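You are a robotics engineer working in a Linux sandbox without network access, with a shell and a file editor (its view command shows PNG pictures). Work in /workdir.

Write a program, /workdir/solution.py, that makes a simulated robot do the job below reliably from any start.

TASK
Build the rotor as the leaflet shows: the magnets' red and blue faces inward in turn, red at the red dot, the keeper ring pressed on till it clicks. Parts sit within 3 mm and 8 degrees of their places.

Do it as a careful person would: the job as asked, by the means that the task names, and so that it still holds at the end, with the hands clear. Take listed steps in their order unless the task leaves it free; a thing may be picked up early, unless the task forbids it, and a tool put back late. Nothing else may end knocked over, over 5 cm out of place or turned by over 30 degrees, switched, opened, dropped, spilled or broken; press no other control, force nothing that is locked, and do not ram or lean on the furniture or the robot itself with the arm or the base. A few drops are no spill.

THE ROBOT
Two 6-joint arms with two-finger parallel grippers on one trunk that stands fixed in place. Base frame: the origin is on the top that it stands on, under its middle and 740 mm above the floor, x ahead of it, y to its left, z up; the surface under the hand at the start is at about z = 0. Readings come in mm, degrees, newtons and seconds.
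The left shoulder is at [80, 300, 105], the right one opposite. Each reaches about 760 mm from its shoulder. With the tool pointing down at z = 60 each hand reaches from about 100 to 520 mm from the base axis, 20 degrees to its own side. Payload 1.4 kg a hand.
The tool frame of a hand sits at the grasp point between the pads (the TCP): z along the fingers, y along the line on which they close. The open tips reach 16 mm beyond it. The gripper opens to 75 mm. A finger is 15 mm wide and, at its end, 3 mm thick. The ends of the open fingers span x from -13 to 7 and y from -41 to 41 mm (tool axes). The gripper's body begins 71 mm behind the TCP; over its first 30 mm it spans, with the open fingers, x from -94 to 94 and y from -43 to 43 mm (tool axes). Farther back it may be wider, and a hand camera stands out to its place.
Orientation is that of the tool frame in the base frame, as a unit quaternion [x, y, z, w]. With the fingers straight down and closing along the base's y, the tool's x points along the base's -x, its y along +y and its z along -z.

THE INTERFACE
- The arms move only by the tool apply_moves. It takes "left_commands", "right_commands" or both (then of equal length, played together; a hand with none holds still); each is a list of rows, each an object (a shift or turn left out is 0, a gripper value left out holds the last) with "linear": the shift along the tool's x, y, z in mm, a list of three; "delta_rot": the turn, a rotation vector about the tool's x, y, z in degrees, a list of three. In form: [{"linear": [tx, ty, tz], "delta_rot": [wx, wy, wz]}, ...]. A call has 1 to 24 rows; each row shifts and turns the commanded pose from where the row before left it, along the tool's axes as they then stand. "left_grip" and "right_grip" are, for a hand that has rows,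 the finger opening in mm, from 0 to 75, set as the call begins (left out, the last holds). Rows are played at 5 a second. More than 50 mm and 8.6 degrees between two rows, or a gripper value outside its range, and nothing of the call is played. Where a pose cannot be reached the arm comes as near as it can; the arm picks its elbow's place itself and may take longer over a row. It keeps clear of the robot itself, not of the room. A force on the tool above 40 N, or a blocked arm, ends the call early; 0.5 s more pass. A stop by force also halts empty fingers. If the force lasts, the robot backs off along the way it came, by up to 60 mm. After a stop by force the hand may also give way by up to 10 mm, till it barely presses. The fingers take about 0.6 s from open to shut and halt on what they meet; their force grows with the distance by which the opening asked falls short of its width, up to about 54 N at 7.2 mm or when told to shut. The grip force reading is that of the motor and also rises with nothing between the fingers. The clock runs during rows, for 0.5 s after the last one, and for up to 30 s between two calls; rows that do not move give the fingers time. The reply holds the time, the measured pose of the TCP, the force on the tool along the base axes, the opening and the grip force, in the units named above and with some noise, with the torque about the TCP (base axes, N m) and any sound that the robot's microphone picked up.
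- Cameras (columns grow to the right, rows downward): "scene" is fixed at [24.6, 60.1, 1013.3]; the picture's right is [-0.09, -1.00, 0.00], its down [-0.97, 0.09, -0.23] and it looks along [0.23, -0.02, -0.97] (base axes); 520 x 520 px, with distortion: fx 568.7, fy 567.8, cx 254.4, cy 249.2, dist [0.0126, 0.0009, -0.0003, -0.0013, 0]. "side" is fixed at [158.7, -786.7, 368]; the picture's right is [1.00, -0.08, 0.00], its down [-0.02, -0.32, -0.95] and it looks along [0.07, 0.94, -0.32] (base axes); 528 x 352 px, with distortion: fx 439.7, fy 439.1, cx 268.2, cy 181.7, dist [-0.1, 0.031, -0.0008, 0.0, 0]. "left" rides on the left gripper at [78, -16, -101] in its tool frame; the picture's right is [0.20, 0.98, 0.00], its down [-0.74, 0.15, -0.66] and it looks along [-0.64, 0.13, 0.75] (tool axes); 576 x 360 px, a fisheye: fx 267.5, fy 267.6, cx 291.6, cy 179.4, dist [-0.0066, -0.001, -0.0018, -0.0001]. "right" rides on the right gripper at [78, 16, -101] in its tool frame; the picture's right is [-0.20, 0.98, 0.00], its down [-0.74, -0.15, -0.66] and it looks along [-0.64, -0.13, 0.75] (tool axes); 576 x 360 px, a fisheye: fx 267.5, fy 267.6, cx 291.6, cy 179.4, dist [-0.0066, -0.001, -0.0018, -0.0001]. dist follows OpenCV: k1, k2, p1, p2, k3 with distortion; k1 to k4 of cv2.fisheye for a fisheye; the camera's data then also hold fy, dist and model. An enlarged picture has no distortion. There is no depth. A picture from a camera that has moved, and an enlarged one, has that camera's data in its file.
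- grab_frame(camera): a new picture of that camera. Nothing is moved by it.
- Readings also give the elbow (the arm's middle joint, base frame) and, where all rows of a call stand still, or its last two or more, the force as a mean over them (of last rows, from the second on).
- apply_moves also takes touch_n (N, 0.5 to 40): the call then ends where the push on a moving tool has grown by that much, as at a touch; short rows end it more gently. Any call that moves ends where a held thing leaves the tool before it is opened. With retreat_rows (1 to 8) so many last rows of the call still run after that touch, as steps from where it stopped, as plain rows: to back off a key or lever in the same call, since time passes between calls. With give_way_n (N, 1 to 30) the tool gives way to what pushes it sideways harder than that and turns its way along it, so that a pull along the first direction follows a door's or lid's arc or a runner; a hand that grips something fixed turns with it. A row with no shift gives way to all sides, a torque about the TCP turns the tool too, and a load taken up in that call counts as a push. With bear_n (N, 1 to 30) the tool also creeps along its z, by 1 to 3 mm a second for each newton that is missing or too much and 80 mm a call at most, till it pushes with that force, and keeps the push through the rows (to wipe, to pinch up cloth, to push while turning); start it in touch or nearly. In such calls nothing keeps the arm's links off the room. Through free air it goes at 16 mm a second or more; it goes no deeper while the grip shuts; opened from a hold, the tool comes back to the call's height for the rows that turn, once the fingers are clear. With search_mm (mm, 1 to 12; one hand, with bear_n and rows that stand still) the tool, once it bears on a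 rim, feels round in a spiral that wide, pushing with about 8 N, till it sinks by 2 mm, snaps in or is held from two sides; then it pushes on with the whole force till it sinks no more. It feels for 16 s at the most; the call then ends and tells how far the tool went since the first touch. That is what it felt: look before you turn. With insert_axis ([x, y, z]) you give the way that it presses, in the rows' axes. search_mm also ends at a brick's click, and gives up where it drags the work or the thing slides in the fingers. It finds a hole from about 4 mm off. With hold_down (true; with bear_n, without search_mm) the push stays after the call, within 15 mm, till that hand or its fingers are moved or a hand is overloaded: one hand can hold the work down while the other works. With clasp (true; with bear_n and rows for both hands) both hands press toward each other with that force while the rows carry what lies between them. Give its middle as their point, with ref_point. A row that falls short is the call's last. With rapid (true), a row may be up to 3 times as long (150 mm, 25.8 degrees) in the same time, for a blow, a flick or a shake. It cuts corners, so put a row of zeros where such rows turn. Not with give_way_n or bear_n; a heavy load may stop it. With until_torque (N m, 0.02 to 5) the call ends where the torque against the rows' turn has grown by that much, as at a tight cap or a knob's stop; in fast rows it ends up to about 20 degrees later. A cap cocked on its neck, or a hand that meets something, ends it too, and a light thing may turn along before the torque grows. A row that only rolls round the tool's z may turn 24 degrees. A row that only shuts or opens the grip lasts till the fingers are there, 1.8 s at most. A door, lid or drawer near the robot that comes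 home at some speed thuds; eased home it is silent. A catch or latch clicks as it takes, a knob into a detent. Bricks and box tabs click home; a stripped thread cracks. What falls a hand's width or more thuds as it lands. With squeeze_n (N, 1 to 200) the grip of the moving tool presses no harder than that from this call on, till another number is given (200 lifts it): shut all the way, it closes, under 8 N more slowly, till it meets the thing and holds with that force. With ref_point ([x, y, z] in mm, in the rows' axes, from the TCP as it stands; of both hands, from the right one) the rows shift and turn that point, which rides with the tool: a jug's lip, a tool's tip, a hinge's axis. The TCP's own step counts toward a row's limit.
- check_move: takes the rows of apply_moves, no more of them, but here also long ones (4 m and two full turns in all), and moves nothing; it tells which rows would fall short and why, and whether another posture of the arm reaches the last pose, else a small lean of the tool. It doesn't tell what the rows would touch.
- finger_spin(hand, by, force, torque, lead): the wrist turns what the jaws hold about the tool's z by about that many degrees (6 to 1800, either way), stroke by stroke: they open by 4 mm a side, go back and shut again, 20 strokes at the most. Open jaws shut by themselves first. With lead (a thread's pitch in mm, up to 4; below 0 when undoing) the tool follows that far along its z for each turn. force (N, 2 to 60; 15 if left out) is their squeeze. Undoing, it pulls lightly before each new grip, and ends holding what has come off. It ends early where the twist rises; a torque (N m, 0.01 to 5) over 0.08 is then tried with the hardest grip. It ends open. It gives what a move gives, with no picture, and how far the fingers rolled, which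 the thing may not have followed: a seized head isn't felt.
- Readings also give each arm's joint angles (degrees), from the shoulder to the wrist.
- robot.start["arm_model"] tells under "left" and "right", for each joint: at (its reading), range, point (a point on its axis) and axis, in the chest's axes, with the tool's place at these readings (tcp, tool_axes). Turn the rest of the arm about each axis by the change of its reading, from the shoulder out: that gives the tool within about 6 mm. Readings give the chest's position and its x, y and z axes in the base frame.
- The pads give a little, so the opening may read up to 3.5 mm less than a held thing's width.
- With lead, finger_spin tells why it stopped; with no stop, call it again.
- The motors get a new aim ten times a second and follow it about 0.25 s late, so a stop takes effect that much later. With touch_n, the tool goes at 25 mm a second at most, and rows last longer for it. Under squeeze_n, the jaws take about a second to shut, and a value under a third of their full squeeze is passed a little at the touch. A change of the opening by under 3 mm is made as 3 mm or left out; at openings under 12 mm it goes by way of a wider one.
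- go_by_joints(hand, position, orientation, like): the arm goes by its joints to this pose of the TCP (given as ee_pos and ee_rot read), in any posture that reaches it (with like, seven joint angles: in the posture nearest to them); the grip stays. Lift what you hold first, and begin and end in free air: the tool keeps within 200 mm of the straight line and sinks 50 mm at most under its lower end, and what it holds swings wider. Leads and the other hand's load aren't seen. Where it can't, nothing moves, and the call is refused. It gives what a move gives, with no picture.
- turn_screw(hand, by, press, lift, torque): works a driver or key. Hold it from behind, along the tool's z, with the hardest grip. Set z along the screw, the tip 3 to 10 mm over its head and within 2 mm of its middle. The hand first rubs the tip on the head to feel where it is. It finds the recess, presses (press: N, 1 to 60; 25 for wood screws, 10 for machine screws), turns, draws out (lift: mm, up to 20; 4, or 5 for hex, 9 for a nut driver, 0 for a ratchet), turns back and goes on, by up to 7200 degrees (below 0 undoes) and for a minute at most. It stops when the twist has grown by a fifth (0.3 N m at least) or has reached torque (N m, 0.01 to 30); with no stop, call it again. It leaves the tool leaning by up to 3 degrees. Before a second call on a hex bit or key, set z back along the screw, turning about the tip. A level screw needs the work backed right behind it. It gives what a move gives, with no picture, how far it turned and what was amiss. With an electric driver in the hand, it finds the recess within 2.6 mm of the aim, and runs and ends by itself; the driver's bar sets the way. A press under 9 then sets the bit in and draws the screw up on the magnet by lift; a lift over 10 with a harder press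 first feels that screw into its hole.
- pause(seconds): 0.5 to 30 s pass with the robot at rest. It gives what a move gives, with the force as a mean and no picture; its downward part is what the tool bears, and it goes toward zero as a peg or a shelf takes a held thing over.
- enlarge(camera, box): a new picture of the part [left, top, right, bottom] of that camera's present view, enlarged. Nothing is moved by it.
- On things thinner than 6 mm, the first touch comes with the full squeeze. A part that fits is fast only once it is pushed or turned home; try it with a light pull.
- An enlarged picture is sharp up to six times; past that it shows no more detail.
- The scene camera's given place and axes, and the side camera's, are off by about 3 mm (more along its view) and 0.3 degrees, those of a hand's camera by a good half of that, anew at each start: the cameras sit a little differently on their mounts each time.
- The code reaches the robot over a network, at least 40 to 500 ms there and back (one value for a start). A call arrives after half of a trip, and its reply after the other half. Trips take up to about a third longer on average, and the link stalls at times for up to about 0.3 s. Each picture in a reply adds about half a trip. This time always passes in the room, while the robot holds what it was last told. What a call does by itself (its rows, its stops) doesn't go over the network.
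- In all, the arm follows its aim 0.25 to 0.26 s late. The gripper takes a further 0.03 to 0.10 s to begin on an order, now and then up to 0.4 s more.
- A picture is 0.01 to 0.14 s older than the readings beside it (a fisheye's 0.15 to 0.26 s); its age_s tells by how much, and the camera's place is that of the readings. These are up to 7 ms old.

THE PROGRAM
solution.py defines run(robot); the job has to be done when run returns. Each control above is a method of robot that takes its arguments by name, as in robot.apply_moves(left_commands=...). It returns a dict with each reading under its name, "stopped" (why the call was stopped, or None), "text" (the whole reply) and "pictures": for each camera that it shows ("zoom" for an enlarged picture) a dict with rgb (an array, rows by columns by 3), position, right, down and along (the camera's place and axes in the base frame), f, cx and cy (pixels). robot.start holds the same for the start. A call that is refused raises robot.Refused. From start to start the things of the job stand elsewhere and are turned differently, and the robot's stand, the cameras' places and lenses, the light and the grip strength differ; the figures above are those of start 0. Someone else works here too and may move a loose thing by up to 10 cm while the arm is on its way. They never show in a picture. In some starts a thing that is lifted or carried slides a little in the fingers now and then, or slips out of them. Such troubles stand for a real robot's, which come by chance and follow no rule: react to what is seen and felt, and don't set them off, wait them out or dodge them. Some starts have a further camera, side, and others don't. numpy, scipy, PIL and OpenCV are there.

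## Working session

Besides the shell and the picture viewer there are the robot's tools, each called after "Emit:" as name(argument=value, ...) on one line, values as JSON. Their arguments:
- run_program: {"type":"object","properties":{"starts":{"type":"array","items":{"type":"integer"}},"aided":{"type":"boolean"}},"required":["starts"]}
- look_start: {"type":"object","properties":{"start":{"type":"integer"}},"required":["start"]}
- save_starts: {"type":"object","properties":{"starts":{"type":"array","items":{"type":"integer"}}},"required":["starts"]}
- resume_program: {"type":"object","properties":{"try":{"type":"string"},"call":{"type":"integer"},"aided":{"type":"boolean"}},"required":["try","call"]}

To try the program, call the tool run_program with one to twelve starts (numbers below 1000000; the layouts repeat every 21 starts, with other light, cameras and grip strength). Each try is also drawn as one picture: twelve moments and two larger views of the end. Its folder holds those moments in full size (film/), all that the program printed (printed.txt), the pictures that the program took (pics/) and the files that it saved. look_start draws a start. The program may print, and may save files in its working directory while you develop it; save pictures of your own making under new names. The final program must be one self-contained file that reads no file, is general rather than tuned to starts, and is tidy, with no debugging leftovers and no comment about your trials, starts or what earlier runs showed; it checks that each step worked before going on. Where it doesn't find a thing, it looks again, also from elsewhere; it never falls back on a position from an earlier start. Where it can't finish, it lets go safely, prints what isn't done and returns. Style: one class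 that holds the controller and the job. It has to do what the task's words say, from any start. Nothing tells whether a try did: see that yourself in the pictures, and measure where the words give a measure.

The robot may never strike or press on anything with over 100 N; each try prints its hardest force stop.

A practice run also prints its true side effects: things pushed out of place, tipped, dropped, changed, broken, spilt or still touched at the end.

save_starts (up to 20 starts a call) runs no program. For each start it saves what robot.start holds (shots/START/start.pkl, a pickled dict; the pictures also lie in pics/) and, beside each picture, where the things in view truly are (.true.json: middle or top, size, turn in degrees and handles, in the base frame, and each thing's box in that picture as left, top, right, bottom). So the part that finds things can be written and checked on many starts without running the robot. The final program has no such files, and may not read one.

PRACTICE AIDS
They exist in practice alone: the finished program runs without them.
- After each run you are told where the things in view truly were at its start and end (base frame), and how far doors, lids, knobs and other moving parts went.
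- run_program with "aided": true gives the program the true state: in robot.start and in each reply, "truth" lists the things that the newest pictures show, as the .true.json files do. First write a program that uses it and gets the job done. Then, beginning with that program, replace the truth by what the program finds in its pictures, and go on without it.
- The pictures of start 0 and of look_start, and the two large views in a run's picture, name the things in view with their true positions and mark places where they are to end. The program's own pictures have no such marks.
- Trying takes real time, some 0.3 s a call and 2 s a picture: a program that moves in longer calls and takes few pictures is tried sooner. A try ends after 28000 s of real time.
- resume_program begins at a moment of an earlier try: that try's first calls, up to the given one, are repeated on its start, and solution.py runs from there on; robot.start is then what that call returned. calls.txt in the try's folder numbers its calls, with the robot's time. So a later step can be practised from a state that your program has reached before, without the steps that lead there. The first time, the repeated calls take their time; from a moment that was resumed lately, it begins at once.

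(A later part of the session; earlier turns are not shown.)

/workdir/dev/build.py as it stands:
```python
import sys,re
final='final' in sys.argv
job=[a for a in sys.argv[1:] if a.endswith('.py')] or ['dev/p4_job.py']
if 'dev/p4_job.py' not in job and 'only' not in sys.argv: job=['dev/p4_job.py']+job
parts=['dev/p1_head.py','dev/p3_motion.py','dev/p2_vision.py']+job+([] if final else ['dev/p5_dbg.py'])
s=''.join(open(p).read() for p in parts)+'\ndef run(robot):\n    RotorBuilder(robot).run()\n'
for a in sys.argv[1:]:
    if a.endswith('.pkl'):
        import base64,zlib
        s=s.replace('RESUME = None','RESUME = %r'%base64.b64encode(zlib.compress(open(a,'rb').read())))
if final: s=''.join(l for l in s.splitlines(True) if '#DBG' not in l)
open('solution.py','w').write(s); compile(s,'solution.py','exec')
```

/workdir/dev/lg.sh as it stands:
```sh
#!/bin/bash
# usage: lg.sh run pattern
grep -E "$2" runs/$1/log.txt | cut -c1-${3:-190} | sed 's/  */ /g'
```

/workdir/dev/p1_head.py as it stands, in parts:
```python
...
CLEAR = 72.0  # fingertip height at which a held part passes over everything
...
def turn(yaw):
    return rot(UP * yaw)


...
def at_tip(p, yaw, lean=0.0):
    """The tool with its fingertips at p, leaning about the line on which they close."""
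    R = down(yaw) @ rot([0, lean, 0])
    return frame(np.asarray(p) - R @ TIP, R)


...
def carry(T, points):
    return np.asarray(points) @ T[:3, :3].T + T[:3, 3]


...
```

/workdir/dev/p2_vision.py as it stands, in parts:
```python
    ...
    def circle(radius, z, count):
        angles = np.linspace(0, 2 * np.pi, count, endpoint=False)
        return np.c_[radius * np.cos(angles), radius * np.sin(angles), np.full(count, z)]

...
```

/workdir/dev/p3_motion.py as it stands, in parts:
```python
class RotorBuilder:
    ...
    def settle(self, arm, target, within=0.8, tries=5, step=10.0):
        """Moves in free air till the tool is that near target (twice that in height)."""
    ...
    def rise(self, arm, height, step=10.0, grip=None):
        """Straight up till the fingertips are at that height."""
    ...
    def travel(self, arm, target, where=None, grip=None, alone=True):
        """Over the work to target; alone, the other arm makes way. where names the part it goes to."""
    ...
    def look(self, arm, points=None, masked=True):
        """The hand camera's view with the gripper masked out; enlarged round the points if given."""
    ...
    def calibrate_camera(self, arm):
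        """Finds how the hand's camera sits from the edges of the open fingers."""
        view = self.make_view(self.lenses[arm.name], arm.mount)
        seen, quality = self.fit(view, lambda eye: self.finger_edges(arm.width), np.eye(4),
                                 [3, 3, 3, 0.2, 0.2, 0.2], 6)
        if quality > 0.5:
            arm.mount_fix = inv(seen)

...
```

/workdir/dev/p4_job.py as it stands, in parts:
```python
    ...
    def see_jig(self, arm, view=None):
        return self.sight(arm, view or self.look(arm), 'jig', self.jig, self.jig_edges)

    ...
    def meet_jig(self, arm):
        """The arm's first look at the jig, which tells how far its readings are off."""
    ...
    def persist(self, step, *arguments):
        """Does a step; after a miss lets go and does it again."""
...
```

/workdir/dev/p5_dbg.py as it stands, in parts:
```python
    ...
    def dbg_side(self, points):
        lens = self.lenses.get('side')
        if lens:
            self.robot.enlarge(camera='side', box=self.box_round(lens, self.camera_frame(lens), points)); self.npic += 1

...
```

```bash
cd /workdir && for s in 1 2 3 4 6 7 8 9; do echo "== $s"; dev/lg.sh 017_start$s '!!|MISSED|NOT SEATED|BLOCKED' 200 | head -24; done
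```

```text
== 1
[ 356 p78] BLOCKED
[ 364 p82] BLOCKED
[ 576 p128] mv l 15 tip [326.2 130.2 46.8] tilt [-12.3 -0.4] yaw -0.2 w 0.00 F [2.2, 2.0, 9.1] !!heard: snap
[ 576 p128] mv r 15 tip [325.2 36.6 47.4] tilt [13. 0.4] yaw -0.1 w 0.00 F [4.0, 0.5, 10.2] !!heard: snap
[ 601 p128] mv r 3 tip [325.5 40.9 49.7] tilt [13.6 1.1] yaw 0.2 w 0.00 F [1.2, -0.6, 0.7] stopped in row 2 (right hand): the force on the tool passed its limit at 40 N (the readings are from af
[ 602 p128] mv r 4 tip [325. 31.8 69.2] tilt [12. 0.7] yaw -0.2 w 0.00 F [-0.5, 0.7, -0.7] !!stops so far: 1, the hardest at 40 N
[ 604 p130] MISSED the keeper has not clicked
[ 607 p130] mv l 4 tip [322. 136.8 72.9] tilt [-12. 0.5] yaw -0.7 w 12.00 F [0.2, 0.6, -0.2] !!stops so far: 1, the hardest at 40 N
[ 608 p130] mv r 4 tip [325.1 32.3 69.4] tilt [11.9 0.8] yaw -0.2 w 12.00 F [0.0, -0.5, -0.2] !!stops so far: 1, the hardest at 40 N
[ 610 p130] mv l 2 tip [324.7 130.4 68.5] tilt [-11.6 0.6] yaw 0.0 w 0.00 F [-1.3, 1.6, -0.5] !!stops so far: 1, the hardest at 40 N
[ 612 p131] mv l 3 tip [325.1 130.8 52. ] tilt [-11.9 0.4] yaw -0.1 w 0.00 F [-0.5, -0.3, 1.1] !!stops so far: 1, the hardest at 40 N
[ 613 p131] mv l 2 tip [325.7 131.6 53.1] tilt [-11.9 0.2] yaw 0.0 w 0.00 F [-1.1, -0.1, -1.8] !!stops so far: 1, the hardest at 40 N
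[ 615 p132] mv l 2 tip [325.8 130.4 55.4] tilt [-12.1 -0.3] yaw -0.1 w 0.00 F [1.6, -0.7, 0.1] !!stops so far: 1, the hardest at 40 N
[ 616 p132] mv l 2 tip [325.4 131. 52. ] tilt [-12. 0.4] yaw -0.1 w 0.00 F [-1.5, 0.2, 0.3] !!stops so far: 1, the hardest at 40 N
[ 618 p132] mv l 2 tip [325.6 131.4 52.8] tilt [-11.8 0.2] yaw -0.0 w 0.00 F [0.2, 0.6, -2.1] !!stops so far: 1, the hardest at 40 N
[ 619 p133] mv r 2 tip [326.6 34.7 71.4] tilt [11.9 -0.1] yaw 0.1 w 0.00 F [0.6, -0.5, -1.3] !!stops so far: 1, the hardest at 40 N
[ 621 p134] mv r 3 tip [328. 36. 55.7] tilt [12.2 -0.3] yaw 0.1 w 0.00 F [0.3, 0.2, 1.9] !!stops so far: 1, the hardest at 40 N
[ 623 p134] mv r 2 tip [328.1 35.7 56. ] tilt [12.2 -0.3] yaw -0.1 w 0.00 F [2.1, 1.6, 1.5] !!stops so far: 1, the hardest at 40 N
[ 624 p134] mv r 2 tip [326.7 35. 54.8] tilt [12.2 -0.3] yaw -0.0 w 0.00 F [1.6, 0.3, 0.3] !!stops so far: 1, the hardest at 40 N
[ 626 p135] mv l 2 tip [327.6 130.3 47.4] tilt [-12.5 -0.1] yaw 0.1 w 0.00 F [-1.2, -0.6, 0.2] !!stops so far: 1, the hardest at 40 N
[ 626 p135] mv r 2 tip [326.7 34.4 47.5] tilt [12.1 -0.1] yaw -0.1 w 0.00 F [0.6, 0.3, 2.0] !!stops so far: 1, the hardest at 40 N
[ 630 p135] mv l 15 tip [327.7 129.9 46.7] tilt [-12.5 -0.1] yaw 0.1 w 0.00 F [0.8, -0.2, 6.2] !!stops so far: 1, the hardest at 40 N
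[ 630 p135] mv r 15 tip [325.7 38.3 46.8] tilt [13. 0.1] yaw 0.0 w 0.00 F [2.9, 1.5, 8.0] !!stops so far: 1, the hardest at 40 N
[ 633 p135] mv l 15 tip [327.2 129.1 46.4] tilt [-12.5 -0.2] yaw 0.1 w 0.00 F [2.1, 0.2, 9.7] !!stops so far: 1, the hardest at 40 N
== 2
[ 575 p139] mv l 15 tip [324.2 77.2 47.7] tilt [-12.3 -0.4] yaw -0.1 w 0.00 F [2.1, 0.1, 9.8] !!heard: snap
[ 575 p139] mv r 15 tip [324.9 -15.1 46.2] tilt [12.5 -0.9] yaw 0.2 w 0.00 F [1.7, -1.7, 8.6] !!heard: snap
[ 603 p141] MISSED the keeper has not clicked
[ 656 p148] MISSED the keeper has not clicked
[ 707 p158] MISSED the keeper has not clicked
[ 757 p165] MISSED the keeper has not clicked
[ 812 p172] MISSED the keeper has not clicked
== 3
[ 228 p52] BLOCKED
[ 240 p58] BLOCKED
[ 358 p88] NOT SEATED
[ 544 p128] mv l 15 tip [320.3 125.7 47.5] tilt [-12. 0.2] yaw -0.0 w 0.00 F [1.9, 2.1, 10.0] !!heard: snap
[ 544 p128] mv r 15 tip [320.4 33. 47.6] tilt [12.8 0.1] yaw -0.1 w 0.00 F [2.6, -0.7, 10.1] !!heard: snap
[ 568 p128] mv r 3 tip [322.9 37.2 49.9] tilt [14.3 0.7] yaw -0.3 w 0.00 F [0.7, 0.1, 0.1] stopped in row 2 (right hand): the force on the tool passed its limit at 40 N (the readings are from af
[ 570 p128] mv r 4 tip [320.5 29.4 69.7] tilt [13.1 0.9] yaw -0.5 w 0.00 F [-0.3, -0.8, -0.5] !!stops so far: 1, the hardest at 40 N
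[ 571 p130] MISSED the keeper has not clicked
[ 573 p130] mv l 4 tip [314.4 134.6 74.3] tilt [-11.4 1.6] yaw 0.6 w 11.80 F [-0.1, 0.2, 0.3] !!stops so far: 1, the hardest at 40 N
[ 575 p130] mv r 4 tip [320.5 29.9 69.1] tilt [13.2 0.9] yaw -0.6 w 11.80 F [1.0, 0.4, -0.2] !!stops so far: 1, the hardest at 40 N
[ 577 p130] mv l 2 tip [321.6 126.5 70.1] tilt [-11.9 0.2] yaw 0.2 w 0.00 F [-1.7, 1.5, 0.1] !!stops so far: 1, the hardest at 40 N
[ 578 p131] mv l 3 tip [321.3 126.1 52. ] tilt [-12. 0.1] yaw -0.0 w 0.00 F [1.4, -0.6, 0.7] !!stops so far: 1, the hardest at 40 N
[ 580 p131] mv l 2 tip [321.5 128.4 54.7] tilt [-11.9 -0. ] yaw 0.2 w 0.00 F [-0.7, -0.8, -2.3] !!stops so far: 1, the hardest at 40 N
[ 581 p131] mv l 2 tip [321.2 125.3 53.7] tilt [-12. -0.1] yaw -0.2 w 0.00 F [-1.2, 1.6, 0.9] !!stops so far: 1, the hardest at 40 N
[ 582 p132] mv l 2 tip [321.3 127.5 54.3] tilt [-12. 0.1] yaw 0.0 w 0.00 F [0.1, 0.0, -0.6] !!stops so far: 1, the hardest at 40 N
[ 584 p133] mv l 2 tip [322.6 127.7 54.3] tilt [-12.1 -0.1] yaw 0.2 w 0.00 F [1.0, -2.1, -0.5] !!stops so far: 1, the hardest at 40 N
[ 585 p133] mv l 2 tip [320.3 126.2 53.7] tilt [-11.9 0.1] yaw -0.1 w 0.00 F [2.2, -0.1, 0.3] !!stops so far: 1, the hardest at 40 N
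[ 586 p133] mv l 2 tip [321.7 127.9 53.6] tilt [-12. 0.] yaw 0.0 w 0.00 F [0.1, 0.4, -0.9] !!stops so far: 1, the hardest at 40 N
[ 588 p134] mv r 2 tip [321.4 30.2 73.1] tilt [12.2 0.1] yaw -0.0 w 0.00 F [-2.0, -2.4, -1.7] !!stops so far: 1, the hardest at 40 N
[ 590 p135] mv r 3 tip [322.7 30.6 54.6] tilt [12.4 -0.1] yaw -0.2 w 0.00 F [-0.4, 0.0, 1.0] !!stops so far: 1, the hardest at 40 N
[ 591 p135] mv r 2 tip [322.5 30.1 54.7] tilt [12.3 0. ] yaw -0.2 w 0.00 F [0.7, -0.7, -1.2] !!stops so far: 1, the hardest at 40 N
[ 592 p135] mv r 2 tip [321.7 30.7 54.5] tilt [12.3 0.1] yaw -0.0 w 0.00 F [1.1, -0.4, 1.1] !!stops so far: 1, the hardest at 40 N
[ 594 p136] mv l 2 tip [322.9 125.2 48.2] tilt [-12.1 -0.2] yaw -0.0 w 0.00 F [0.5, -0.2, 1.5] !!stops so far: 1, the hardest at 40 N
[ 594 p136] mv r 2 tip [321.1 30.4 48.2] tilt [12. 0.] yaw -0.0 w 0.00 F [1.9, 1.9, 1.6] !!stops so far: 1, the hardest at 40 N
== 4
[ 495 p125] mv l 15 tip [319.5 28.1 46.3] tilt [-12.2 -0.2] yaw -0.0 w 0.00 F [3.0, -0.5, 10.4] !!heard: snap
[ 495 p125] mv r 15 tip [319. -65.1 47.2] tilt [12.2 -0.1] yaw -0.1 w 0.00 F [1.5, -1.3, 10.5] !!heard: snap
[ 526 p127] MISSED the keeper has not clicked
[ 567 p132] mv l 3 tip [318.2 26.5 46.7] tilt [-13.8 0.8] yaw 0.4 w 0.00 F [-0.1, 0.0, 0.9] stopped in row 3 (left hand): the arm was blocked (hand on something outside); the commanded pose is 
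[ 567 p132] mv r 3 tip [318.3 -66.6 48.2] tilt [13. -0.] yaw -0.1 w 0.00 F [1.3, -0.5, 0.2] stopped in row 3 (left hand): the arm was blocked (hand on something outside); the commanded pose is now
[ 568 p132] mv l 3 tip [317. 29.5 51.4] tilt [-13.3 1.3] yaw 0.6 w 0.00 F [-1.8, 0.7, -2.2] !!stops so far: 1
[ 568 p132] mv r 3 tip [315.5 -70.5 52.6] tilt [12.4 0.8] yaw -0.3 w 0.00 F [0.5, 0.2, -1.4] !!stops so far: 1
[ 570 p132] mv l 3 tip [315.4 31.1 66. ] tilt [-13.3 1.4] yaw 0.5 w 0.00 F [-0.5, -0.8, -2.0] !!stops so far: 1
[ 570 p132] mv r 3 tip [315.1 -73.2 68.2] tilt [12.4 0.7] yaw -0.3 w 0.00 F [-0.7, -0.9, -2.3] !!stops so far: 1
[ 571 p132] mv l 2 tip [315.7 29.3 71.1] tilt [-13.4 1.3] yaw 0.3 w 0.00 F [0.1, 0.5, -1.6] !!stops so far: 1
[ 572 p134] MISSED the keeper has not clicked
[ 575 p134] mv l 4 tip [315.6 29. 71.4] tilt [-13.4 1.3] yaw 0.3 w 12.00 F [-1.5, 1.1, -1.5] !!stops so far: 1
[ 576 p134] mv r 4 tip [314.3 -72. 67.8] tilt [12.4 0.7] yaw -0.1 w 12.00 F [-0.2, -0.1, -0.2] !!stops so far: 1
[ 578 p134] mv r 2 tip [312. -71.9 72.3] tilt [12.3 1. ] yaw 0.2 w 12.00 F [2.9, 1.7, 0.3] !!stops so far: 1
[ 579 p134] mv l 2 tip [318. 28.9 71.7] tilt [-11.8 0.3] yaw -0.2 w 0.00 F [-3.2, 4.6, -1.4] !!stops so far: 1
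[ 581 p135] mv l 3 tip [318.8 28.1 53.8] tilt [-12.1 -0.2] yaw -0.0 w 0.00 F [0.4, 0.1, 1.0] !!stops so far: 1
[ 582 p135] mv l 2 tip [318.6 31. 52.2] tilt [-11.7 0.4] yaw 0.0 w 0.00 F [-2.0, 1.4, -1.0] !!stops so far: 1
[ 583 p135] mv l 2 tip [320. 27.1 54.1] tilt [-12.1 -0.1] yaw 0.1 w 0.00 F [1.5, -0.5, -0.8] !!stops so far: 1
[ 584 p136] mv l 2 tip [319.2 29.6 55.2] tilt [-12.1 -0.1] yaw -0.2 w 0.00 F [2.0, -1.6, 0.0] !!stops so far: 1
[ 586 p137] mv r 2 tip [318.8 -67. 71.5] tilt [12.1 -0.2] yaw -0.0 w 0.00 F [-2.1, -3.2, -0.7] !!stops so far: 1
[ 588 p138] mv r 3 tip [319.4 -67.1 53.6] tilt [12.3 -0.1] yaw 0.0 w 0.00 F [0.0, -0.7, 1.6] !!stops so far: 1
[ 589 p139] mv l 2 tip [319. 28.2 49.3] tilt [-12.1 -0.2] yaw 0.0 w 0.00 F [0.6, -0.3, 2.1] !!stops so far: 1
[ 589 p139] mv r 2 tip [318.8 -67.8 48.2] tilt [11.7 0. ] yaw -0.1 w 0.00 F [0.5, 0.0, 3.1] !!stops so far: 1
[ 593 p139] mv l 15 tip [319.4 28.1 46.2] tilt [-12. -0.1] yaw 0.0 w 0.00 F [0.4, 1.3, 7.0] !!stops so far: 1
== 6
[ 512 p123] MISSED the keeper is no longer where it was
[ 589 p137] mv l 15 tip [315.5 131.4 46.8] tilt [-12.2 0.2] yaw 0.0 w 0.00 F [1.7, 2.7, 9.1] !!heard: snap
[ 589 p137] mv r 15 tip [315.7 37.9 47.3] tilt [12.2 -0.4] yaw -0.0 w 0.00 F [1.0, -0.8, 10.0] !!heard: snap
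[ 618 p139] MISSED the keeper has not clicked
[ 682 p149] NOT SEATED
[ 682 p149] MISSED the keeper has not clicked
[ 734 p155] MISSED the keeper has not clicked
[ 790 p162] MISSED the keeper has not clicked
[ 851 p171] MISSED the keeper has not clicked
== 7
[ 63 p17] NOT SEATED
[ 316 p85] BLOCKED
[ 506 p133] mv l 15 tip [327.2 74.8 46.2] tilt [-12.2 0.3] yaw -0.2 w 0.00 F [0.9, 1.9, 10.9] !!heard: snap
[ 506 p133] mv r 15 tip [328.3 -19.2 47.7] tilt [12.4 -0.3] yaw 0.3 w 0.00 F [1.8, -0.7, 10.0] !!heard: snap
[ 519 p135] MISSED the keeper has not clicked
[ 569 p140] mv r 2 tip [329.5 -18.4 49.6] tilt [12.1 0.2] yaw -0.3 w 0.00 F [-0.3, -0.3, 0.1] stopped in row 2 (right hand): the force on the tool passed its limit at 40 N (the readings are from 
[ 571 p140] mv r 4 tip [324.9 -26.5 70.7] tilt [11.1 0.7] yaw -0.0 w 0.00 F [-0.7, -0.1, -0.9] !!stops so far: 1, the hardest at 40 N
[ 572 p142] MISSED the keeper has not clicked
[ 574 p142] mv l 4 tip [323.8 84.9 78.8] tilt [-11.8 1.3] yaw 0.1 w 12.10 F [0.5, 0.0, -0.4] !!stops so far: 1, the hardest at 40 N
[ 576 p142] mv r 4 tip [323.1 -24.9 70.9] tilt [11.2 0.7] yaw 0.2 w 12.10 F [0.9, 0.6, 0.0] !!stops so far: 1, the hardest at 40 N
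[ 577 p142] mv l 2 tip [330.1 76.7 71.2] tilt [-11.9 0.1] yaw -0.0 w 0.00 F [0.0, 1.8, 1.5] !!stops so far: 1, the hardest at 40 N
[ 579 p143] mv l 3 tip [330.2 75.7 52.3] tilt [-12.1 -0. ] yaw -0.0 w 0.00 F [0.8, -0.4, 1.0] !!stops so far: 1, the hardest at 40 N
[ 580 p143] mv l 2 tip [328.3 76.8 53.1] tilt [-11.8 0.3] yaw -0.1 w 0.00 F [-0.5, 0.4, -1.7] !!stops so far: 1, the hardest at 40 N
[ 581 p143] mv l 2 tip [329.9 76.1 54.1] tilt [-11.9 -0.1] yaw 0.3 w 0.00 F [0.0, -0.2, -0.6] !!stops so far: 1, the hardest at 40 N
[ 582 p144] mv r 2 tip [327. -21.5 71.2] tilt [11.9 0.3] yaw 0.1 w 0.00 F [-1.8, -1.8, -1.9] !!stops so far: 1, the hardest at 40 N
[ 584 p145] mv r 3 tip [328.8 -19.9 53.5] tilt [11.8 -0. ] yaw 0.1 w 0.00 F [-1.0, -0.3, 0.9] !!stops so far: 1, the hardest at 40 N
[ 585 p145] mv r 2 tip [329.1 -20.7 54.3] tilt [12. 0.1] yaw 0.3 w 0.00 F [0.4, 1.4, 0.4] !!stops so far: 1, the hardest at 40 N
[ 586 p146] mv l 2 tip [329.8 74.1 47.4] tilt [-12.4 0.1] yaw -0.3 w 0.00 F [0.4, 0.3, 2.1] !!stops so far: 1, the hardest at 40 N
[ 586 p146] mv r 2 tip [329. -20.7 48.5] tilt [12.2 -0.2] yaw -0.2 w 0.00 F [1.8, 2.3, 0.0] !!stops so far: 1, the hardest at 40 N
[ 590 p146] mv l 15 tip [329.4 73.5 46.8] tilt [-12.4 0.1] yaw -0.3 w 0.00 F [1.8, 0.9, 7.8] !!stops so far: 1, the hardest at 40 N
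[ 590 p146] mv r 15 tip [328.2 -17.6 47.6] tilt [12.9 -0.6] yaw -0.0 w 0.00 F [2.1, 0.9, 6.8] !!stops so far: 1, the hardest at 40 N
[ 593 p146] mv l 15 tip [329.4 73.3 46.6] tilt [-12.4 0.1] yaw -0.3 w 0.00 F [1.1, 1.9, 10.5] !!stops so far: 1, the hardest at 40 N
[ 593 p146] mv r 15 tip [328. -16.8 47. ] tilt [13.2 -0.7] yaw -0.1 w 0.00 F [1.4, 0.4, 10.4] !!stops so far: 1, the hardest at 40 N
[ 597 p146] mv l 15 tip [329.3 73.1 46.3] tilt [-12.4 0.1] yaw -0.3 w 0.00 F [2.9, 2.9, 13.9] !!stops so far: 1, the hardest at 40 N
== 8
[ 112 p29] NOT SEATED
[ 288 p80] BLOCKED
[ 306 p88] BLOCKED
[ 316 p92] BLOCKED
[ 330 p98] BLOCKED
[ 332 p98] MISSED a magnet does not go into its pocket
[ 380 p106] BLOCKED
[ 390 p110] BLOCKED
[ 398 p114] BLOCKED
[ 409 p118] BLOCKED
[ 411 p118] MISSED a magnet does not go into its pocket
[ 466 p130] BLOCKED
[ 478 p136] BLOCKED
[ 486 p140] BLOCKED
[ 495 p144] BLOCKED
[ 497 p144] MISSED a magnet does not go into its pocket
[ 548 p152] BLOCKED
[ 562 p158] BLOCKED
[ 570 p162] BLOCKED
[ 578 p166] BLOCKED
[ 580 p166] MISSED a magnet does not go into its pocket
[ 634 p176] BLOCKED
[ 645 p180] BLOCKED
[ 659 p186] BLOCKED
== 9
[ 134 p38] BLOCKED
[ 142 p42] BLOCKED
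[ 155 p50] NOT SEATED
[ 508 p149] mv l 15 tip [327. 75.7 47.7] tilt [-12.2 -0.4] yaw -0.1 w 0.00 F [1.4, 1.8, 10.1] !!heard: snap
[ 508 p149] mv r 15 tip [324.6 -18.1 46.6] tilt [12.2 -0.2] yaw 0.2 w 0.00 F [2.1, -0.7, 10.7] !!heard: snap
[ 535 p151] MISSED the keeper has not clicked
[ 583 p157] MISSED the keeper has not clicked
[ 628 p163] MISSED the keeper has not clicked
[ 673 p170] NOT SEATED
[ 673 p170] MISSED the keeper has not clicked
[ 720 p177] NOT SEATED
[ 720 p177] MISSED the keeper has not clicked
```

```bash
cd /workdir && awk '/^\[ *(7[0-9]|8[0-9]|9[0-9]|10[0-9]|11[0-3]) /' runs/017_start8/log.txt | cut -c1-170 | sed 's/  */ /g' | tail -48; echo; for s in 3 7 9 8; do echo "== $s"; grep -B3 -A5 "NOT SEATED" runs/017_start$s/log.txt | head -12 | cut -c1-150 | sed 's/  */ /g'; done
```

```text
[ 77 p21] red_side 2.26 5.90 1.49 -3.21
[ 77 p21] red_side 6.38 2.44 -3.76 1.29
[ 77 p21] red_side 2.19 5.67 1.51 -3.09
[ 77 p21] red_side 2.21 5.69 1.51 -3.12
[ 77 p21] plan 0:r0(0) 2:l0(0) 4:l0(0) 6:l0(0) 8:l0(0) 1:l0(0) 3:r0(0) 5:r0(0) 7:r0(0) 9:r0(0)
[ 85 p21] mv r 22 tip [ 233.2 -317.6 71.8] tilt [ 0.6 -0.5] yaw 90.1 w 24.20 F [1.4, -0.4, 1.1] 
[ 85 p22] fit [ 3.1 -6. 6.3 0.3 -0.8 0.2] q 0.84 n 266
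[ 85 p22] register [-3.1 6. -6.2] [-0.3 0.8 -0.2]
[ 87 p22] mv r 4 tip [ 231.7 -320. 42.7] tilt [-0.1 0.7] yaw 90.1 w 24.20 F [0.4, 0.1, 1.7] 
[ 87 p22] settle 1 [-1.1 -0.3 -2.3] bias [ 0. -0.2 -0.1 0. -0. 0. ]
[ 87 p23] fit [-0.2 -1.4 0.3 0.1 -0.1 -0.2] q 0.81 n 195
[ 87 p23] register [ 0.2 1.4 -0.3] [-0.1 0.1 0.2]
[ 89 p23] mv r 2 tip [ 232.9 -318.8 43.5] tilt [ 0.3 -0.7] yaw 90.1 w 24.20 F [0.4, 1.2, 0.4] 
[ 90 p23] mv r 2 tip [ 231.7 -320.7 40. ] tilt [-0.3 0.6] yaw 90.3 w 24.20 F [-0.8, 0.0, -0.8] 
[ 91 p23] mv r 2 tip [ 232.9 -318.9 43.1] tilt [ 0.4 -0.5] yaw 90.0 w 24.20 F [0.0, 0.9, -1.0] 
[ 91 p23] settle 3 [-0.2 0.7 1.1] bias [ 0. 0.2 -0.3 0. 0.1 -0. ]
[ 93 p23] mv r 5 tip [ 232.3 -319.7 26.8] tilt [-0.2 0.8] yaw 90.2 w 24.20 F [-0.4, 0.1, 1.0] 
[ 95 p23] mv r 6 tip [ 232.5 -319.6 26.9] tilt [-0.2 0.9] yaw 90.4 w 4.00 F [-1.4, -1.3, 1.2] 
[ 97 p23] mv r 8 tip [ 233.2 -319.1 71.9] tilt [-0.2 0.5] yaw 90.3 w 3.80 F [-0.2, -0.2, -1.6] 
[ 101 p23] mv r 15 tip [362. -12.5 68.3] tilt [0.3 1. ] yaw 90.8 w 4.00 F [-2.8, -2.6, -2.1] 
[ 101 p24] fit [ 0.1 0.3 0.1 -1.1 -0.3 0.2] q 0.89 n 46
[ 101 p24] held 0.89 moved [0.1 0.2 0.1] [-1.1 -0.3 0.2]
[ 101 p25] fit [-2.4 -2.2 -2.7 -0.1 -0.1 -0.1] q 0.95 n 242
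[ 101 p25] register [2.4 2.2 2.7] [0.1 0.1 0.1]
[ 103 p25] mv r 2 tip [362.9 -13. 64.1] tilt [-1.2 0.7] yaw 90.4 w 4.00 F [2.4, 0.9, 0.7] 
[ 104 p25] mv r 2 tip [362.3 -13.7 67.7] tilt [-1.5 0.4] yaw 90.3 w 4.00 F [-3.1, -4.3, -2.7] 
[ 104 p25] settle 2 [-0.2 -0.3 0.8] bias [ 0. 0.3 -0.5 0.3 0.1 0.1]
[ 104 p26] fit [-0. 0.4 0.1 -0.3 -0.1 0.1] q 0.83 n 46
[ 104 p26] held 0.83 moved [-0. 0.3 0.1] [-0.3 -0.1 0.1]
[ 104 p27] fit [ 0.3 -0.1 0.4 -0. -0.2 0. ] q 0.97 n 239
[ 104 p27] register [-0.3 0.1 -0.4] [ 0. 0.2 -0. ]
[ 104 p27] line_up [-0.5 -0.5 0.5] True
[ 106 p27] mv r 5 tip [361.5 -14. 49.5] tilt [-1.9 1. ] yaw 90.0 w 4.00 F [2.8, 1.9, -0.1] 
[ 106 p27] mid [ 2.8 1. 17.7]
[ 108 p27] mv r 4 tip [364.8 -12.8 43.8] tilt [-1.7 0.3] yaw 90.0 w 4.00 F [2.1, 3.3, 3.0] 
[ 108 p27] low [-0.6 -0.1 12. ] 43.77
[ 110 p27] mv r 4 tip [364.9 -13.2 43.6] tilt [-1.7 0.3] yaw 90.0 w 14.10 F [0.4, 0.8, 0.9] 
[ 111 p27] mv r 4 tip [364.7 -12.7 71.4] tilt [-1.6 0.3] yaw 90.0 w 14.10 F [-2.7, -2.7, -1.6] 
[ 112 p27] mv r 2 tip [364.5 -12.3 71.1] tilt [-1.5 0.4] yaw 90.1 w 30.10 F [-2.7, -3.6, -1.6] 
[ 112 p28] fit [-0.5 -0.4 -0.9 -0.1 -0. -0. ] q 0.97 n 208
[ 112 p28] register [0.5 0.4 0.9] [0.1 0. 0. ]
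[ 112 p29] fit [-0. 0. -0. -0. -0. -0.] q 0.00 n 34
[ 112 p29] fit [-0. 0. -0.1 0. -0. 0. ] q 0.09 n 34
[ 112 p29] fit [-0.3 0. 0.5 -0. -0. 0. ] q 0.12 n 34
[ 112 p29] pocket 0 0.50 None
[ 112 p29] NOT SEATED
[ 112 p30] TRUTH free steel r [320.0, -20.0, 25.0] yaw 76.00 tilt 0 [10.0, 40.0]
[ 112 p30] TRUTH free rotor m [365.0, -18.0, 32.0] yaw -99.00 tilt 44 [12.0, 51.0]

== 3
[ 358 p88] fit [ 0.6 0. 0.9 -0. 0. 0. ] q 0.56 n 34
[ 358 p88] fit [ 0. -0. -0.2 -0. 0. 0. ] q 0.41 n 34
[ 358 p88] pocket 3 0.56 6.85
[ 358 p88] NOT SEATED
[ 358 p89] TRUTH free steel r [320.0, 80.0, 25.0] yaw 131.00 tilt 0 [10.0, 40.0]
[ 358 p89] TRUTH free rotor m [335.0, 36.0, 25.0] yaw -162.00 tilt 0 [10.0, 40.0]
[ 358 p89] TRUTH free rotor m [305.0, 125.0, 25.0] yaw -161.00 tilt 0 [10.0, 40.0]
[ 358 p89] TRUTH free rotor m [281.0, 108.0, 25.0] yaw 55.00 tilt 0 [10.0, 40.0]
[ 358 p89] TRUTH free rotor m [334.0, 125.0, 25.0] yaw -18.00 tilt 0 [10.0, 40.0]
== 7
[ 63 p17] register [ 2. -0.1 0.2] [-0. -0.3 0.3]
[ 63 p17] fit [ 2.1 1.8 0.5 0.4 -0.7 0. ] q 0.85 n 310
[ 63 p17] on jig ring 0.85 [-2.8 0.1 0.5] 0.83
[ 63 p17] NOT SEATED
[ 63 p17] STATE magnets 45
[ 69 p17] mv l 29 tip [252.6 456.5 122.1] tilt [-0.4 0.6] yaw 45.1 w 13.00 F [0.2, -1.1, -1.4] 
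[ 71 p17] mv l 29 tip [247.4 520.7 131.3] tilt [-0.3 0.8] yaw 44.9 w 13.00 F [-0.6, -0.3, -1.2] 
[ 71 p18] red_side 2.74 5.39 1.28 -3.55
[ 71 p18] red_side 7.64 2.06 -4.56 1.02
== 9
[ 155 p50] fit [-0.3 -0. 0.4 0. -0. 0. ] q 0.53 n 34
[ 155 p50] fit [ 0.2 -0. -2.1 0. 0. 0. ] q 0.44 n 34
[ 155 p50] pocket 2 0.53 6.39
[ 155 p50] NOT SEATED
[ 155 p51] TRUTH free steel r [320.0, 30.0, 25.0] yaw 20.00 tilt 0 [10.0, 40.0]
[ 155 p51] TRUTH free rotor m [334.0, 75.0, 25.0] yaw -17.00 tilt 0 [10.0, 40.0]
[ 155 p51] TRUTH free rotor m [367.0, 30.0, 25.0] yaw -90.00 tilt 0 [10.0, 40.0]
[ 159 p51] mv l 13 tip [237.4 175.5 72. ] tilt [-0.4 -0.3] yaw -90.3 w 23.80 F [2.1, 0.1, -0.6] 
[ 159 p52] fit [ 1. -1.2 1.6 -0. -0. -0.2] q 1.00 n 120
--
[ 673 p170] register [-1.8 1.4 -0.2] [ 0.1 -0. 0.3]
[ 673 p170] fit [ 2.3 -1.6 -0.7 -0.2 0.6 -0. ] q 0.96 n 250
== 8
[ 112 p29] fit [-0. 0. -0.1 0. -0. 0. ] q 0.09 n 34
[ 112 p29] fit [-0.3 0. 0.5 -0. -0. 0. ] q 0.12 n 34
[ 112 p29] pocket 0 0.50 None
[ 112 p29] NOT SEATED
[ 112 p30] TRUTH free steel r [320.0, -20.0, 25.0] yaw 76.00 tilt 0 [10.0, 40.0]
[ 112 p30] TRUTH free rotor m [365.0, -18.0, 32.0] yaw -99.00 tilt 44 [12.0, 51.0]
[ 119 p30] mv r 23 tip [ 249.4 -519.8 132.5] tilt [0.4 0.2] yaw -45.2 w 30.10 F [-0.7, 1.5, -1.5] 
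[ 124 p30] mv l 22 tip [230.2 170.9 69.2] tilt [0.1 0.7] yaw -89.9 w 23.80 F [-1.5, 1.3, 0.1] 
[ 124 p31] fit [-2.6 -3.4 1.1 -0.2 0.2 -0.1] q 1.00 n 233
```

```bash
cd /workdir && for s in 1 2 3 4 6 7 8 9; do echo "== $s"; dev/lg.sh 017_start$s '\] pocket' | sed 's/.*pocket //' | tr '\n' '|'; echo;  dev/lg.sh 017_start$s '\] low' | sed 's/.*low //' | tr '\n' '|'; echo; done
```

```text
== 1
0 0.88 1.13|2 0.91 0.92|4 0.91 0.60|6 0.79 1.02|8 0.91 1.05|1 0.94 0.51|3 0.85 1.10|5 0.97 -0.18|7 0.85 1.41|9 0.91 0.67|
[-0.7 0.5 12.8] 42.12|[-1.2 0.3 8.7] 41.96|[ 0.5 0.3 11.5] 42.90|[ 0.6 1.3 12.5] 44.20|[-1.3 0.7 10.3] 40.87|[0.2 0.3 8.3] 40.66|[-1.7 -2. 17. ] 49.30|[ 0.1 1.4 10. ] 42.47|[ 0.8 -0.6 8.5] 42.05|[-1.3 0.5 11.2] 43.48|[0.2 0.8 7.7] 40.39|
== 2
0 0.91 1.11|2 0.85 0.45|4 0.91 0.28|6 0.97 0.47|8 0.85 1.71|1 0.88 0.85|3 0.91 0.59|5 0.91 0.28|7 0.85 1.69|9 0.97 0.42|
[-0.3 -0.5 9.7] 41.32|[-0.9 0.3 10.5] 42.82|[-0. -0.2 9.4] 41.86|[-0.8 1.3 7.6] 41.67|[ 0.4 -0.3 10.3] 43.82|[ 1.3 0.5 11.3] 43.14|[ 0. -0.7 10.1] 41.59|[ 1.5 -1.4 9.1] 42.09|[-0.7 0.9 10.1] 42.48|[ 0.3 -0.3 10.7] 42.67|
== 3
0 0.85 0.36|2 0.91 0.07|4 0.74 1.16|6 0.94 -0.20|8 0.88 0.21|1 0.85 1.18|3 0.56 6.85|5 0.94 -0.31|7 0.85 0.62|9 0.88 0.34|
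[ 0.1 -0.3 10.4] 42.21|[-1.2 -0.1 8.5] 40.64|[-0.3 -0.9 9.6] 41.56|[-0.1 -0.1 13.1] 46.05|[-0.7 1.4 13.2] 46.29|[-0.1 0.9 9.6] 42.95|[-0.1 0. 10.7] 42.08|[ 1.1 -0.1 10.6] 43.02|[0.4 0.3 9.4] 41.99|[0.7 0.7 9.2] 41.56|[-0.5 0.8 9.6] 42.24|[-0.4 0.2 11.1] 42.38|
== 4
0 0.85 1.01|2 0.85 0.42|4 0.97 0.10|6 0.88 1.20|8 0.88 1.07|1 0.85 0.43|3 0.94 1.03|5 0.88 1.08|7 0.91 1.24|9 0.85 0.59|
[-0.9 0.3 11.4] 43.07|[-1.5 0.8 10.8] 41.99|[-0.1 -0.4 7. ] 41.29|[-0.3 -0.8 10.9] 43.32|[ 0.5 -0.7 9.6] 41.34|[ 0.2 -0.9 8.9] 41.46|[ 0.1 -0. 9.8] 42.96|[ 1.2 -1.2 9.2] 42.29|[-0.6 -0.4 8.9] 41.25|[ 1.3 -0.5 10.5] 43.79|
== 6
0 0.79 0.68|2 0.88 0.95|4 0.88 0.89|6 0.97 -0.08|8 0.88 0.41|1 0.88 0.79|3 0.85 1.33|5 0.97 0.31|7 0.88 1.64|9 0.62 0.28|
[0.9 0.8 9. ] 41.19|[-0.5 0.5 9.7] 41.65|[-0.3 -0.6 8.7] 41.60|[-1.3 0.8 9.9] 42.15|[ 0.1 -0.3 10.9] 42.63|[ 1.8 -0.2 9.5] 41.84|[0.3 0.5 8.8] 40.99|[ 1.6 -1.1 11.4] 43.20|[-2. -0.3 8.8] 42.14|[-0.7 1.1 8.5] 41.16|
== 7
0 0.85 0.73|2 0.85 0.48|4 0.76 0.18|6 1.00 0.52|8 0.91 0.60|1 0.91 0.60|3 0.88 0.20|5 0.97 0.45|7 0.91 1.24|9 0.88 0.82|
[-1. 1.4 9.6] 40.95|[-1.1 0.6 8.5] 40.91|[ 0.1 -1.1 4.2] 41.37|[-1.5 1.4 9.7] 42.66|[ 0.6 0.1 10.7] 43.60|[ 0.3 0.6 11.7] 41.89|[-1.6 -1.1 16.4] 49.16|[-0.1 0.1 9.5] 41.57|[0.3 0. 9.3] 42.06|[-0.3 -0.6 12.1] 43.73|[ 0.8 1.9 11.1] 44.02|
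== 8
0 0.50 None|2 0.85 0.15|4 1.00 -0.69|6 0.97 -0.06|8 0.91 0.53|
[-0.6 -0.1 12. ] 43.77|[-0.1 -0.6 9. ] 41.10|[-0.8 -0.5 9.9] 43.52|[-2.2 0.1 11.5] 43.11|[ 0.2 0.2 11.1] 42.16|[-2.1 2.7 17.8] 51.43|[ 0.9 0.5 14.5] 47.60|[ 0.5 0.1 16.1] 49.34|[-0. 0.2 13.1] 46.61|[ 0.8 -0.5 13. ] 45.55|[-1. 0.5 14. ] 46.56|[-4. 0.3 16.2] 48.41|[ 1.2 -0.3 13.2] 45.75|[-1.2 1.8 16.2] 49.85|[-1.3 0.3 15.4] 48.83|[ 0.1 0.5 14. ] 47.59|[-1. 0.6 13.7] 47.14|[ 0.6 -0.5 13.4] 46.19|[ 0.1 1.1 15.2] 48.29|[ 0.2 1.6 15.6] 48.30|[ 0.5 1.1 14.6] 47.51|[ 1.5 0. 14. ] 46.11|[-3.7 -0.9 17.1] 49.33|[-0.8 0.8 13.1] 45.44|[-0.6 0.6 14.3] 46.73|
== 9
0 0.85 0.57|2 0.53 6.39|4 0.82 -0.01|6 1.00 0.58|8 0.91 1.07|1 0.91 0.95|3 0.82 0.37|5 0.94 0.62|7 0.85 0.96|9 0.85 0.54|
[-1. -0.4 10.5] 43.08|[ 1.8 0.4 16.7] 48.76|[ 1. 1.2 17.3] 49.40|[-0.7 -0.6 10.9] 43.04|[0.6 0. 8.7] 41.68|[-0.6 0. 8.2] 41.08|[ 0. -0.4 10.7] 42.92|[ 0.3 0.2 10.6] 41.76|[-0.1 -0.4 9.6] 41.63|[ 0.8 -1. 6.2] 41.62|[-0.9 0.1 11.1] 42.92|[-0.2 0.8 8. ] 42.68|
```

```bash
cd /workdir && ls runs/017_start8/pics | head -60 | tr '\n' ' '; ls runs/017_start8 | grep -E "fit_02[4-9]" | tr '\n' ' '; cat dev/mont.py; python3 dev/mont.py dev/m.png 3 0.5 runs/017_start8/fit_026_0.jpg runs/017_start8/fit_027_0.jpg runs/017_start8/fit_028_0.jpg runs/017_start8/fit_029_0.jpg runs/017_start3/fit_088_0.jpg runs/017_start9/fit_050_0.jpg
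```

```text
000_left.json 000_left.png 000_right.json 000_right.png 000_scene.json 000_scene.png 000_side.json 000_side.png 002_scene.json 002_scene.png 003_zoom.json 003_zoom.png 004_scene.json 004_scene.png 005_zoom.json 005_zoom.png 006_scene.json 006_scene.png 007_zoom.json 007_zoom.png 010_right.json 010_right.png 014_left.json 014_left.png 016_scene.json 016_scene.png 019_left.json 019_left.png 023_left.json 023_left.png 035_left.json 035_left.png 039_left.json 039_left.png 044_left.json 044_left.png 046_left.json 046_left.png 049_left.json 049_left.png 050_scene.json 050_scene.png 056_scene.json 056_scene.png 057_left.json 057_left.png 061_zoom.json 061_zoom.png 062_zoom.json 062_zoom.png 065_right.json 065_right.png 067_right.json 067_right.png 077_zoom.json 077_zoom.png 078_right.json 078_right.png 082_zoom.json 082_zoom.png fit_024_0.jpg fit_025_0.jpg fit_026_0.jpg fit_027_0.jpg fit_028_0.jpg fit_029_0.jpg fit_029_1.jpg fit_029_2.jpg import sys, cv2, numpy as np
def mont(files, out, cols, scale=1.0, labels=None):
    ims=[cv2.imread(f) if isinstance(f,str) else f for f in files]
    ims=[cv2.resize(i,None,fx=scale,fy=scale,interpolation=cv2.INTER_AREA if scale<1 else cv2.INTER_CUBIC) for i in ims]
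    h=max(i.shape[0] for i in ims); w=max(i.shape[1] for i in ims)
    rows=(len(ims)+cols-1)//cols
    M=np.zeros((rows*h,cols*w,3),np.uint8)
    for k,i in enumerate(ims):
        r,c=divmod(k,cols); M[r*h:r*h+i.shape[0],c*w:c*w+i.shape[1]]=i
        if labels: cv2.putText(M,str(labels[k]),(c*w+4,r*h+16),0,0.5,(0,255,255),1)
    cv2.imwrite(out,M)
if __name__=='__main__':
    import os
    mont(sys.argv[4:],sys.argv[1],int(sys.argv[2]),float(sys.argv[3]),[os.path.basename(f) for f in sys.argv[4:]])
```

View /workdir/dev/m.png

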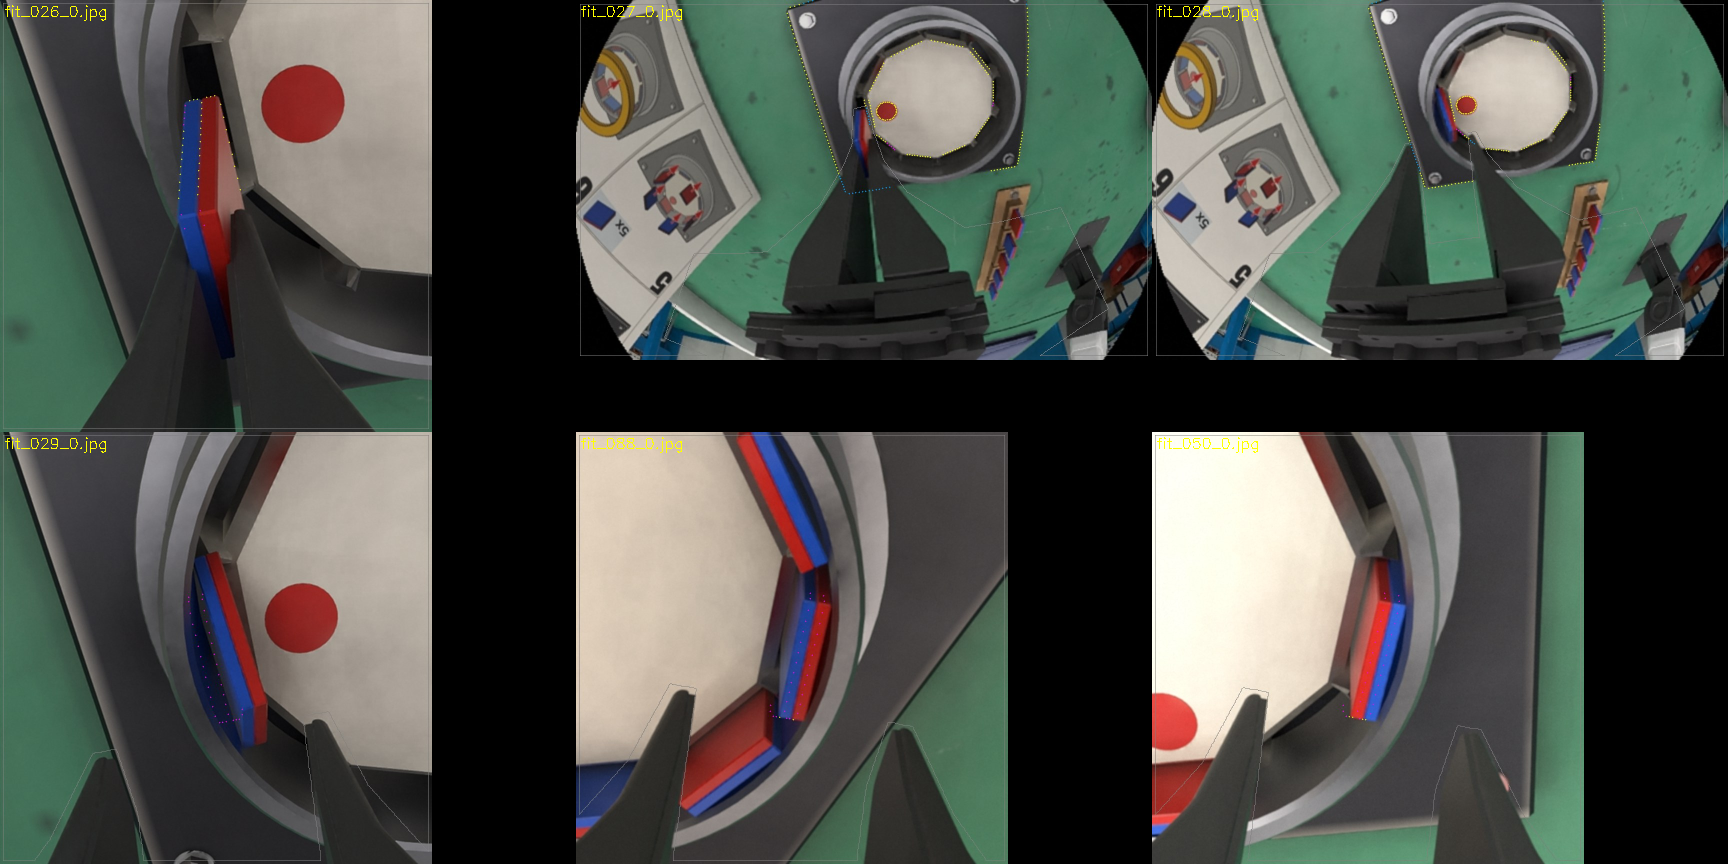

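```bash
cd /workdir && cat > dev/x4.py <<'EOF'

    def run(self):
        for arm in self.arms.values():
            self.calibrate_camera(arm)
        self.persist(self.find_jig)
        arm = self.arms['right']
        self.meet_jig(arm)
        self.dbg_side(carry(self.jig, self.circle(40, 20, 6)))
        self.travel(arm, at_tip(self.jig[:3, 3] + [-60, -40, 50], 30, 0), 'jig')
        self.settle(arm, at_tip(self.jig[:3, 3] + [-85, -50, 25], 30, -10))
        self.see_jig(arm)
        for k in range(10):
            p = carry(self.jig, turn(36 * k + 18) @ [47, 0, 20])
            self.look(arm, np.array([p, p + 1]))
        for i in range(5): self.look(arm)
        self.rise(arm, CLEAR)
EOF
python3 dev/build.py dev/x4.py
```

```text
(no output)
```

Emit:
run_program(starts=[0], aided=true)

```text
start 0: the program ran to its end; ended at 29 s after 26 calls; force stops 0; side effects: none; picture: runs/018_start0/film.png
truly, at the start (base frame, mm): steel rotor ring middle [379.0, 299.0, 15.0], turned 144.0 degrees; rotor magnet middle [235.0, 335.0, 20.0], turned -90.0 degrees; rotor magnet middle [235.0, 295.0, 20.0], turned -90.0 degrees; rotor magnet middle [235.0, 255.0, 20.0], turned 90.0 degrees; rotor magnet middle [235.0, 215.0, 20.0], turned -90.0 degrees; rotor magnet middle [235.0, 175.0, 20.0], turned 90.0 degrees; rotor magnet middle [235.0, -115.0, 20.0], turned 90.0 degrees; rotor magnet middle [235.0, -155.0, 20.0], turned 90.0 degrees; rotor magnet middle [235.0, -195.0, 20.0], turned -90.0 degrees; rotor magnet middle [235.0, -235.0, 20.0], turned 90.0 degrees; rotor magnet middle [235.0, -275.0, 20.0], turned -90.0 degrees; keeper ring middle [363.0, -204.0, 6.0], turned 174.0 degrees; leaflet middle [576.0, -59.0, 133.0], turned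 -98.0 degrees
truly, at the end (base frame, mm): steel rotor ring middle [379.0, 299.0, 15.0], turned 144.0 degrees; rotor magnet middle [235.0, 335.0, 20.0], turned -90.0 degrees; rotor magnet middle [235.0, 295.0, 20.0], turned -90.0 degrees; rotor magnet middle [235.0, 255.0, 20.0], turned 90.0 degrees; rotor magnet middle [235.0, 215.0, 20.0], turned -90.0 degrees; rotor magnet middle [235.0, 175.0, 20.0], turned 90.0 degrees; rotor magnet middle [235.0, -115.0, 20.0], turned 90.0 degrees; rotor magnet middle [235.0, -155.0, 20.0], turned 90.0 degrees; rotor magnet middle [235.0, -195.0, 20.0], turned -90.0 degrees; rotor magnet middle [235.0, -235.0, 20.0], turned 90.0 degrees; rotor magnet middle [235.0, -275.0, 20.0], turned -90.0 degrees; keeper ring middle [363.0, -204.0, 6.0], turned 174.0 degrees; leaflet middle [576.0, -59.0, 133.0], turned -98.0 degrees
```

```bash
cd /workdir && ls runs/018_start0/pics/*zoom.png | tr '\n' ' '; python3 dev/mont.py dev/m.png 4 0.7 $(ls runs/018_start0/pics/*zoom.png | tail -11 | head -8)
```

```text
runs/018_start0/pics/003_zoom.png runs/018_start0/pics/007_zoom.png runs/018_start0/pics/013_zoom.png runs/018_start0/pics/014_zoom.png runs/018_start0/pics/015_zoom.png runs/018_start0/pics/016_zoom.png runs/018_start0/pics/017_zoom.png runs/018_start0/pics/019_zoom.png runs/018_start0/pics/020_zoom.png runs/018_start0/pics/021_zoom.png runs/018_start0/pics/022_zoom.png runs/018_start0/pics/023_zoom.png 
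```

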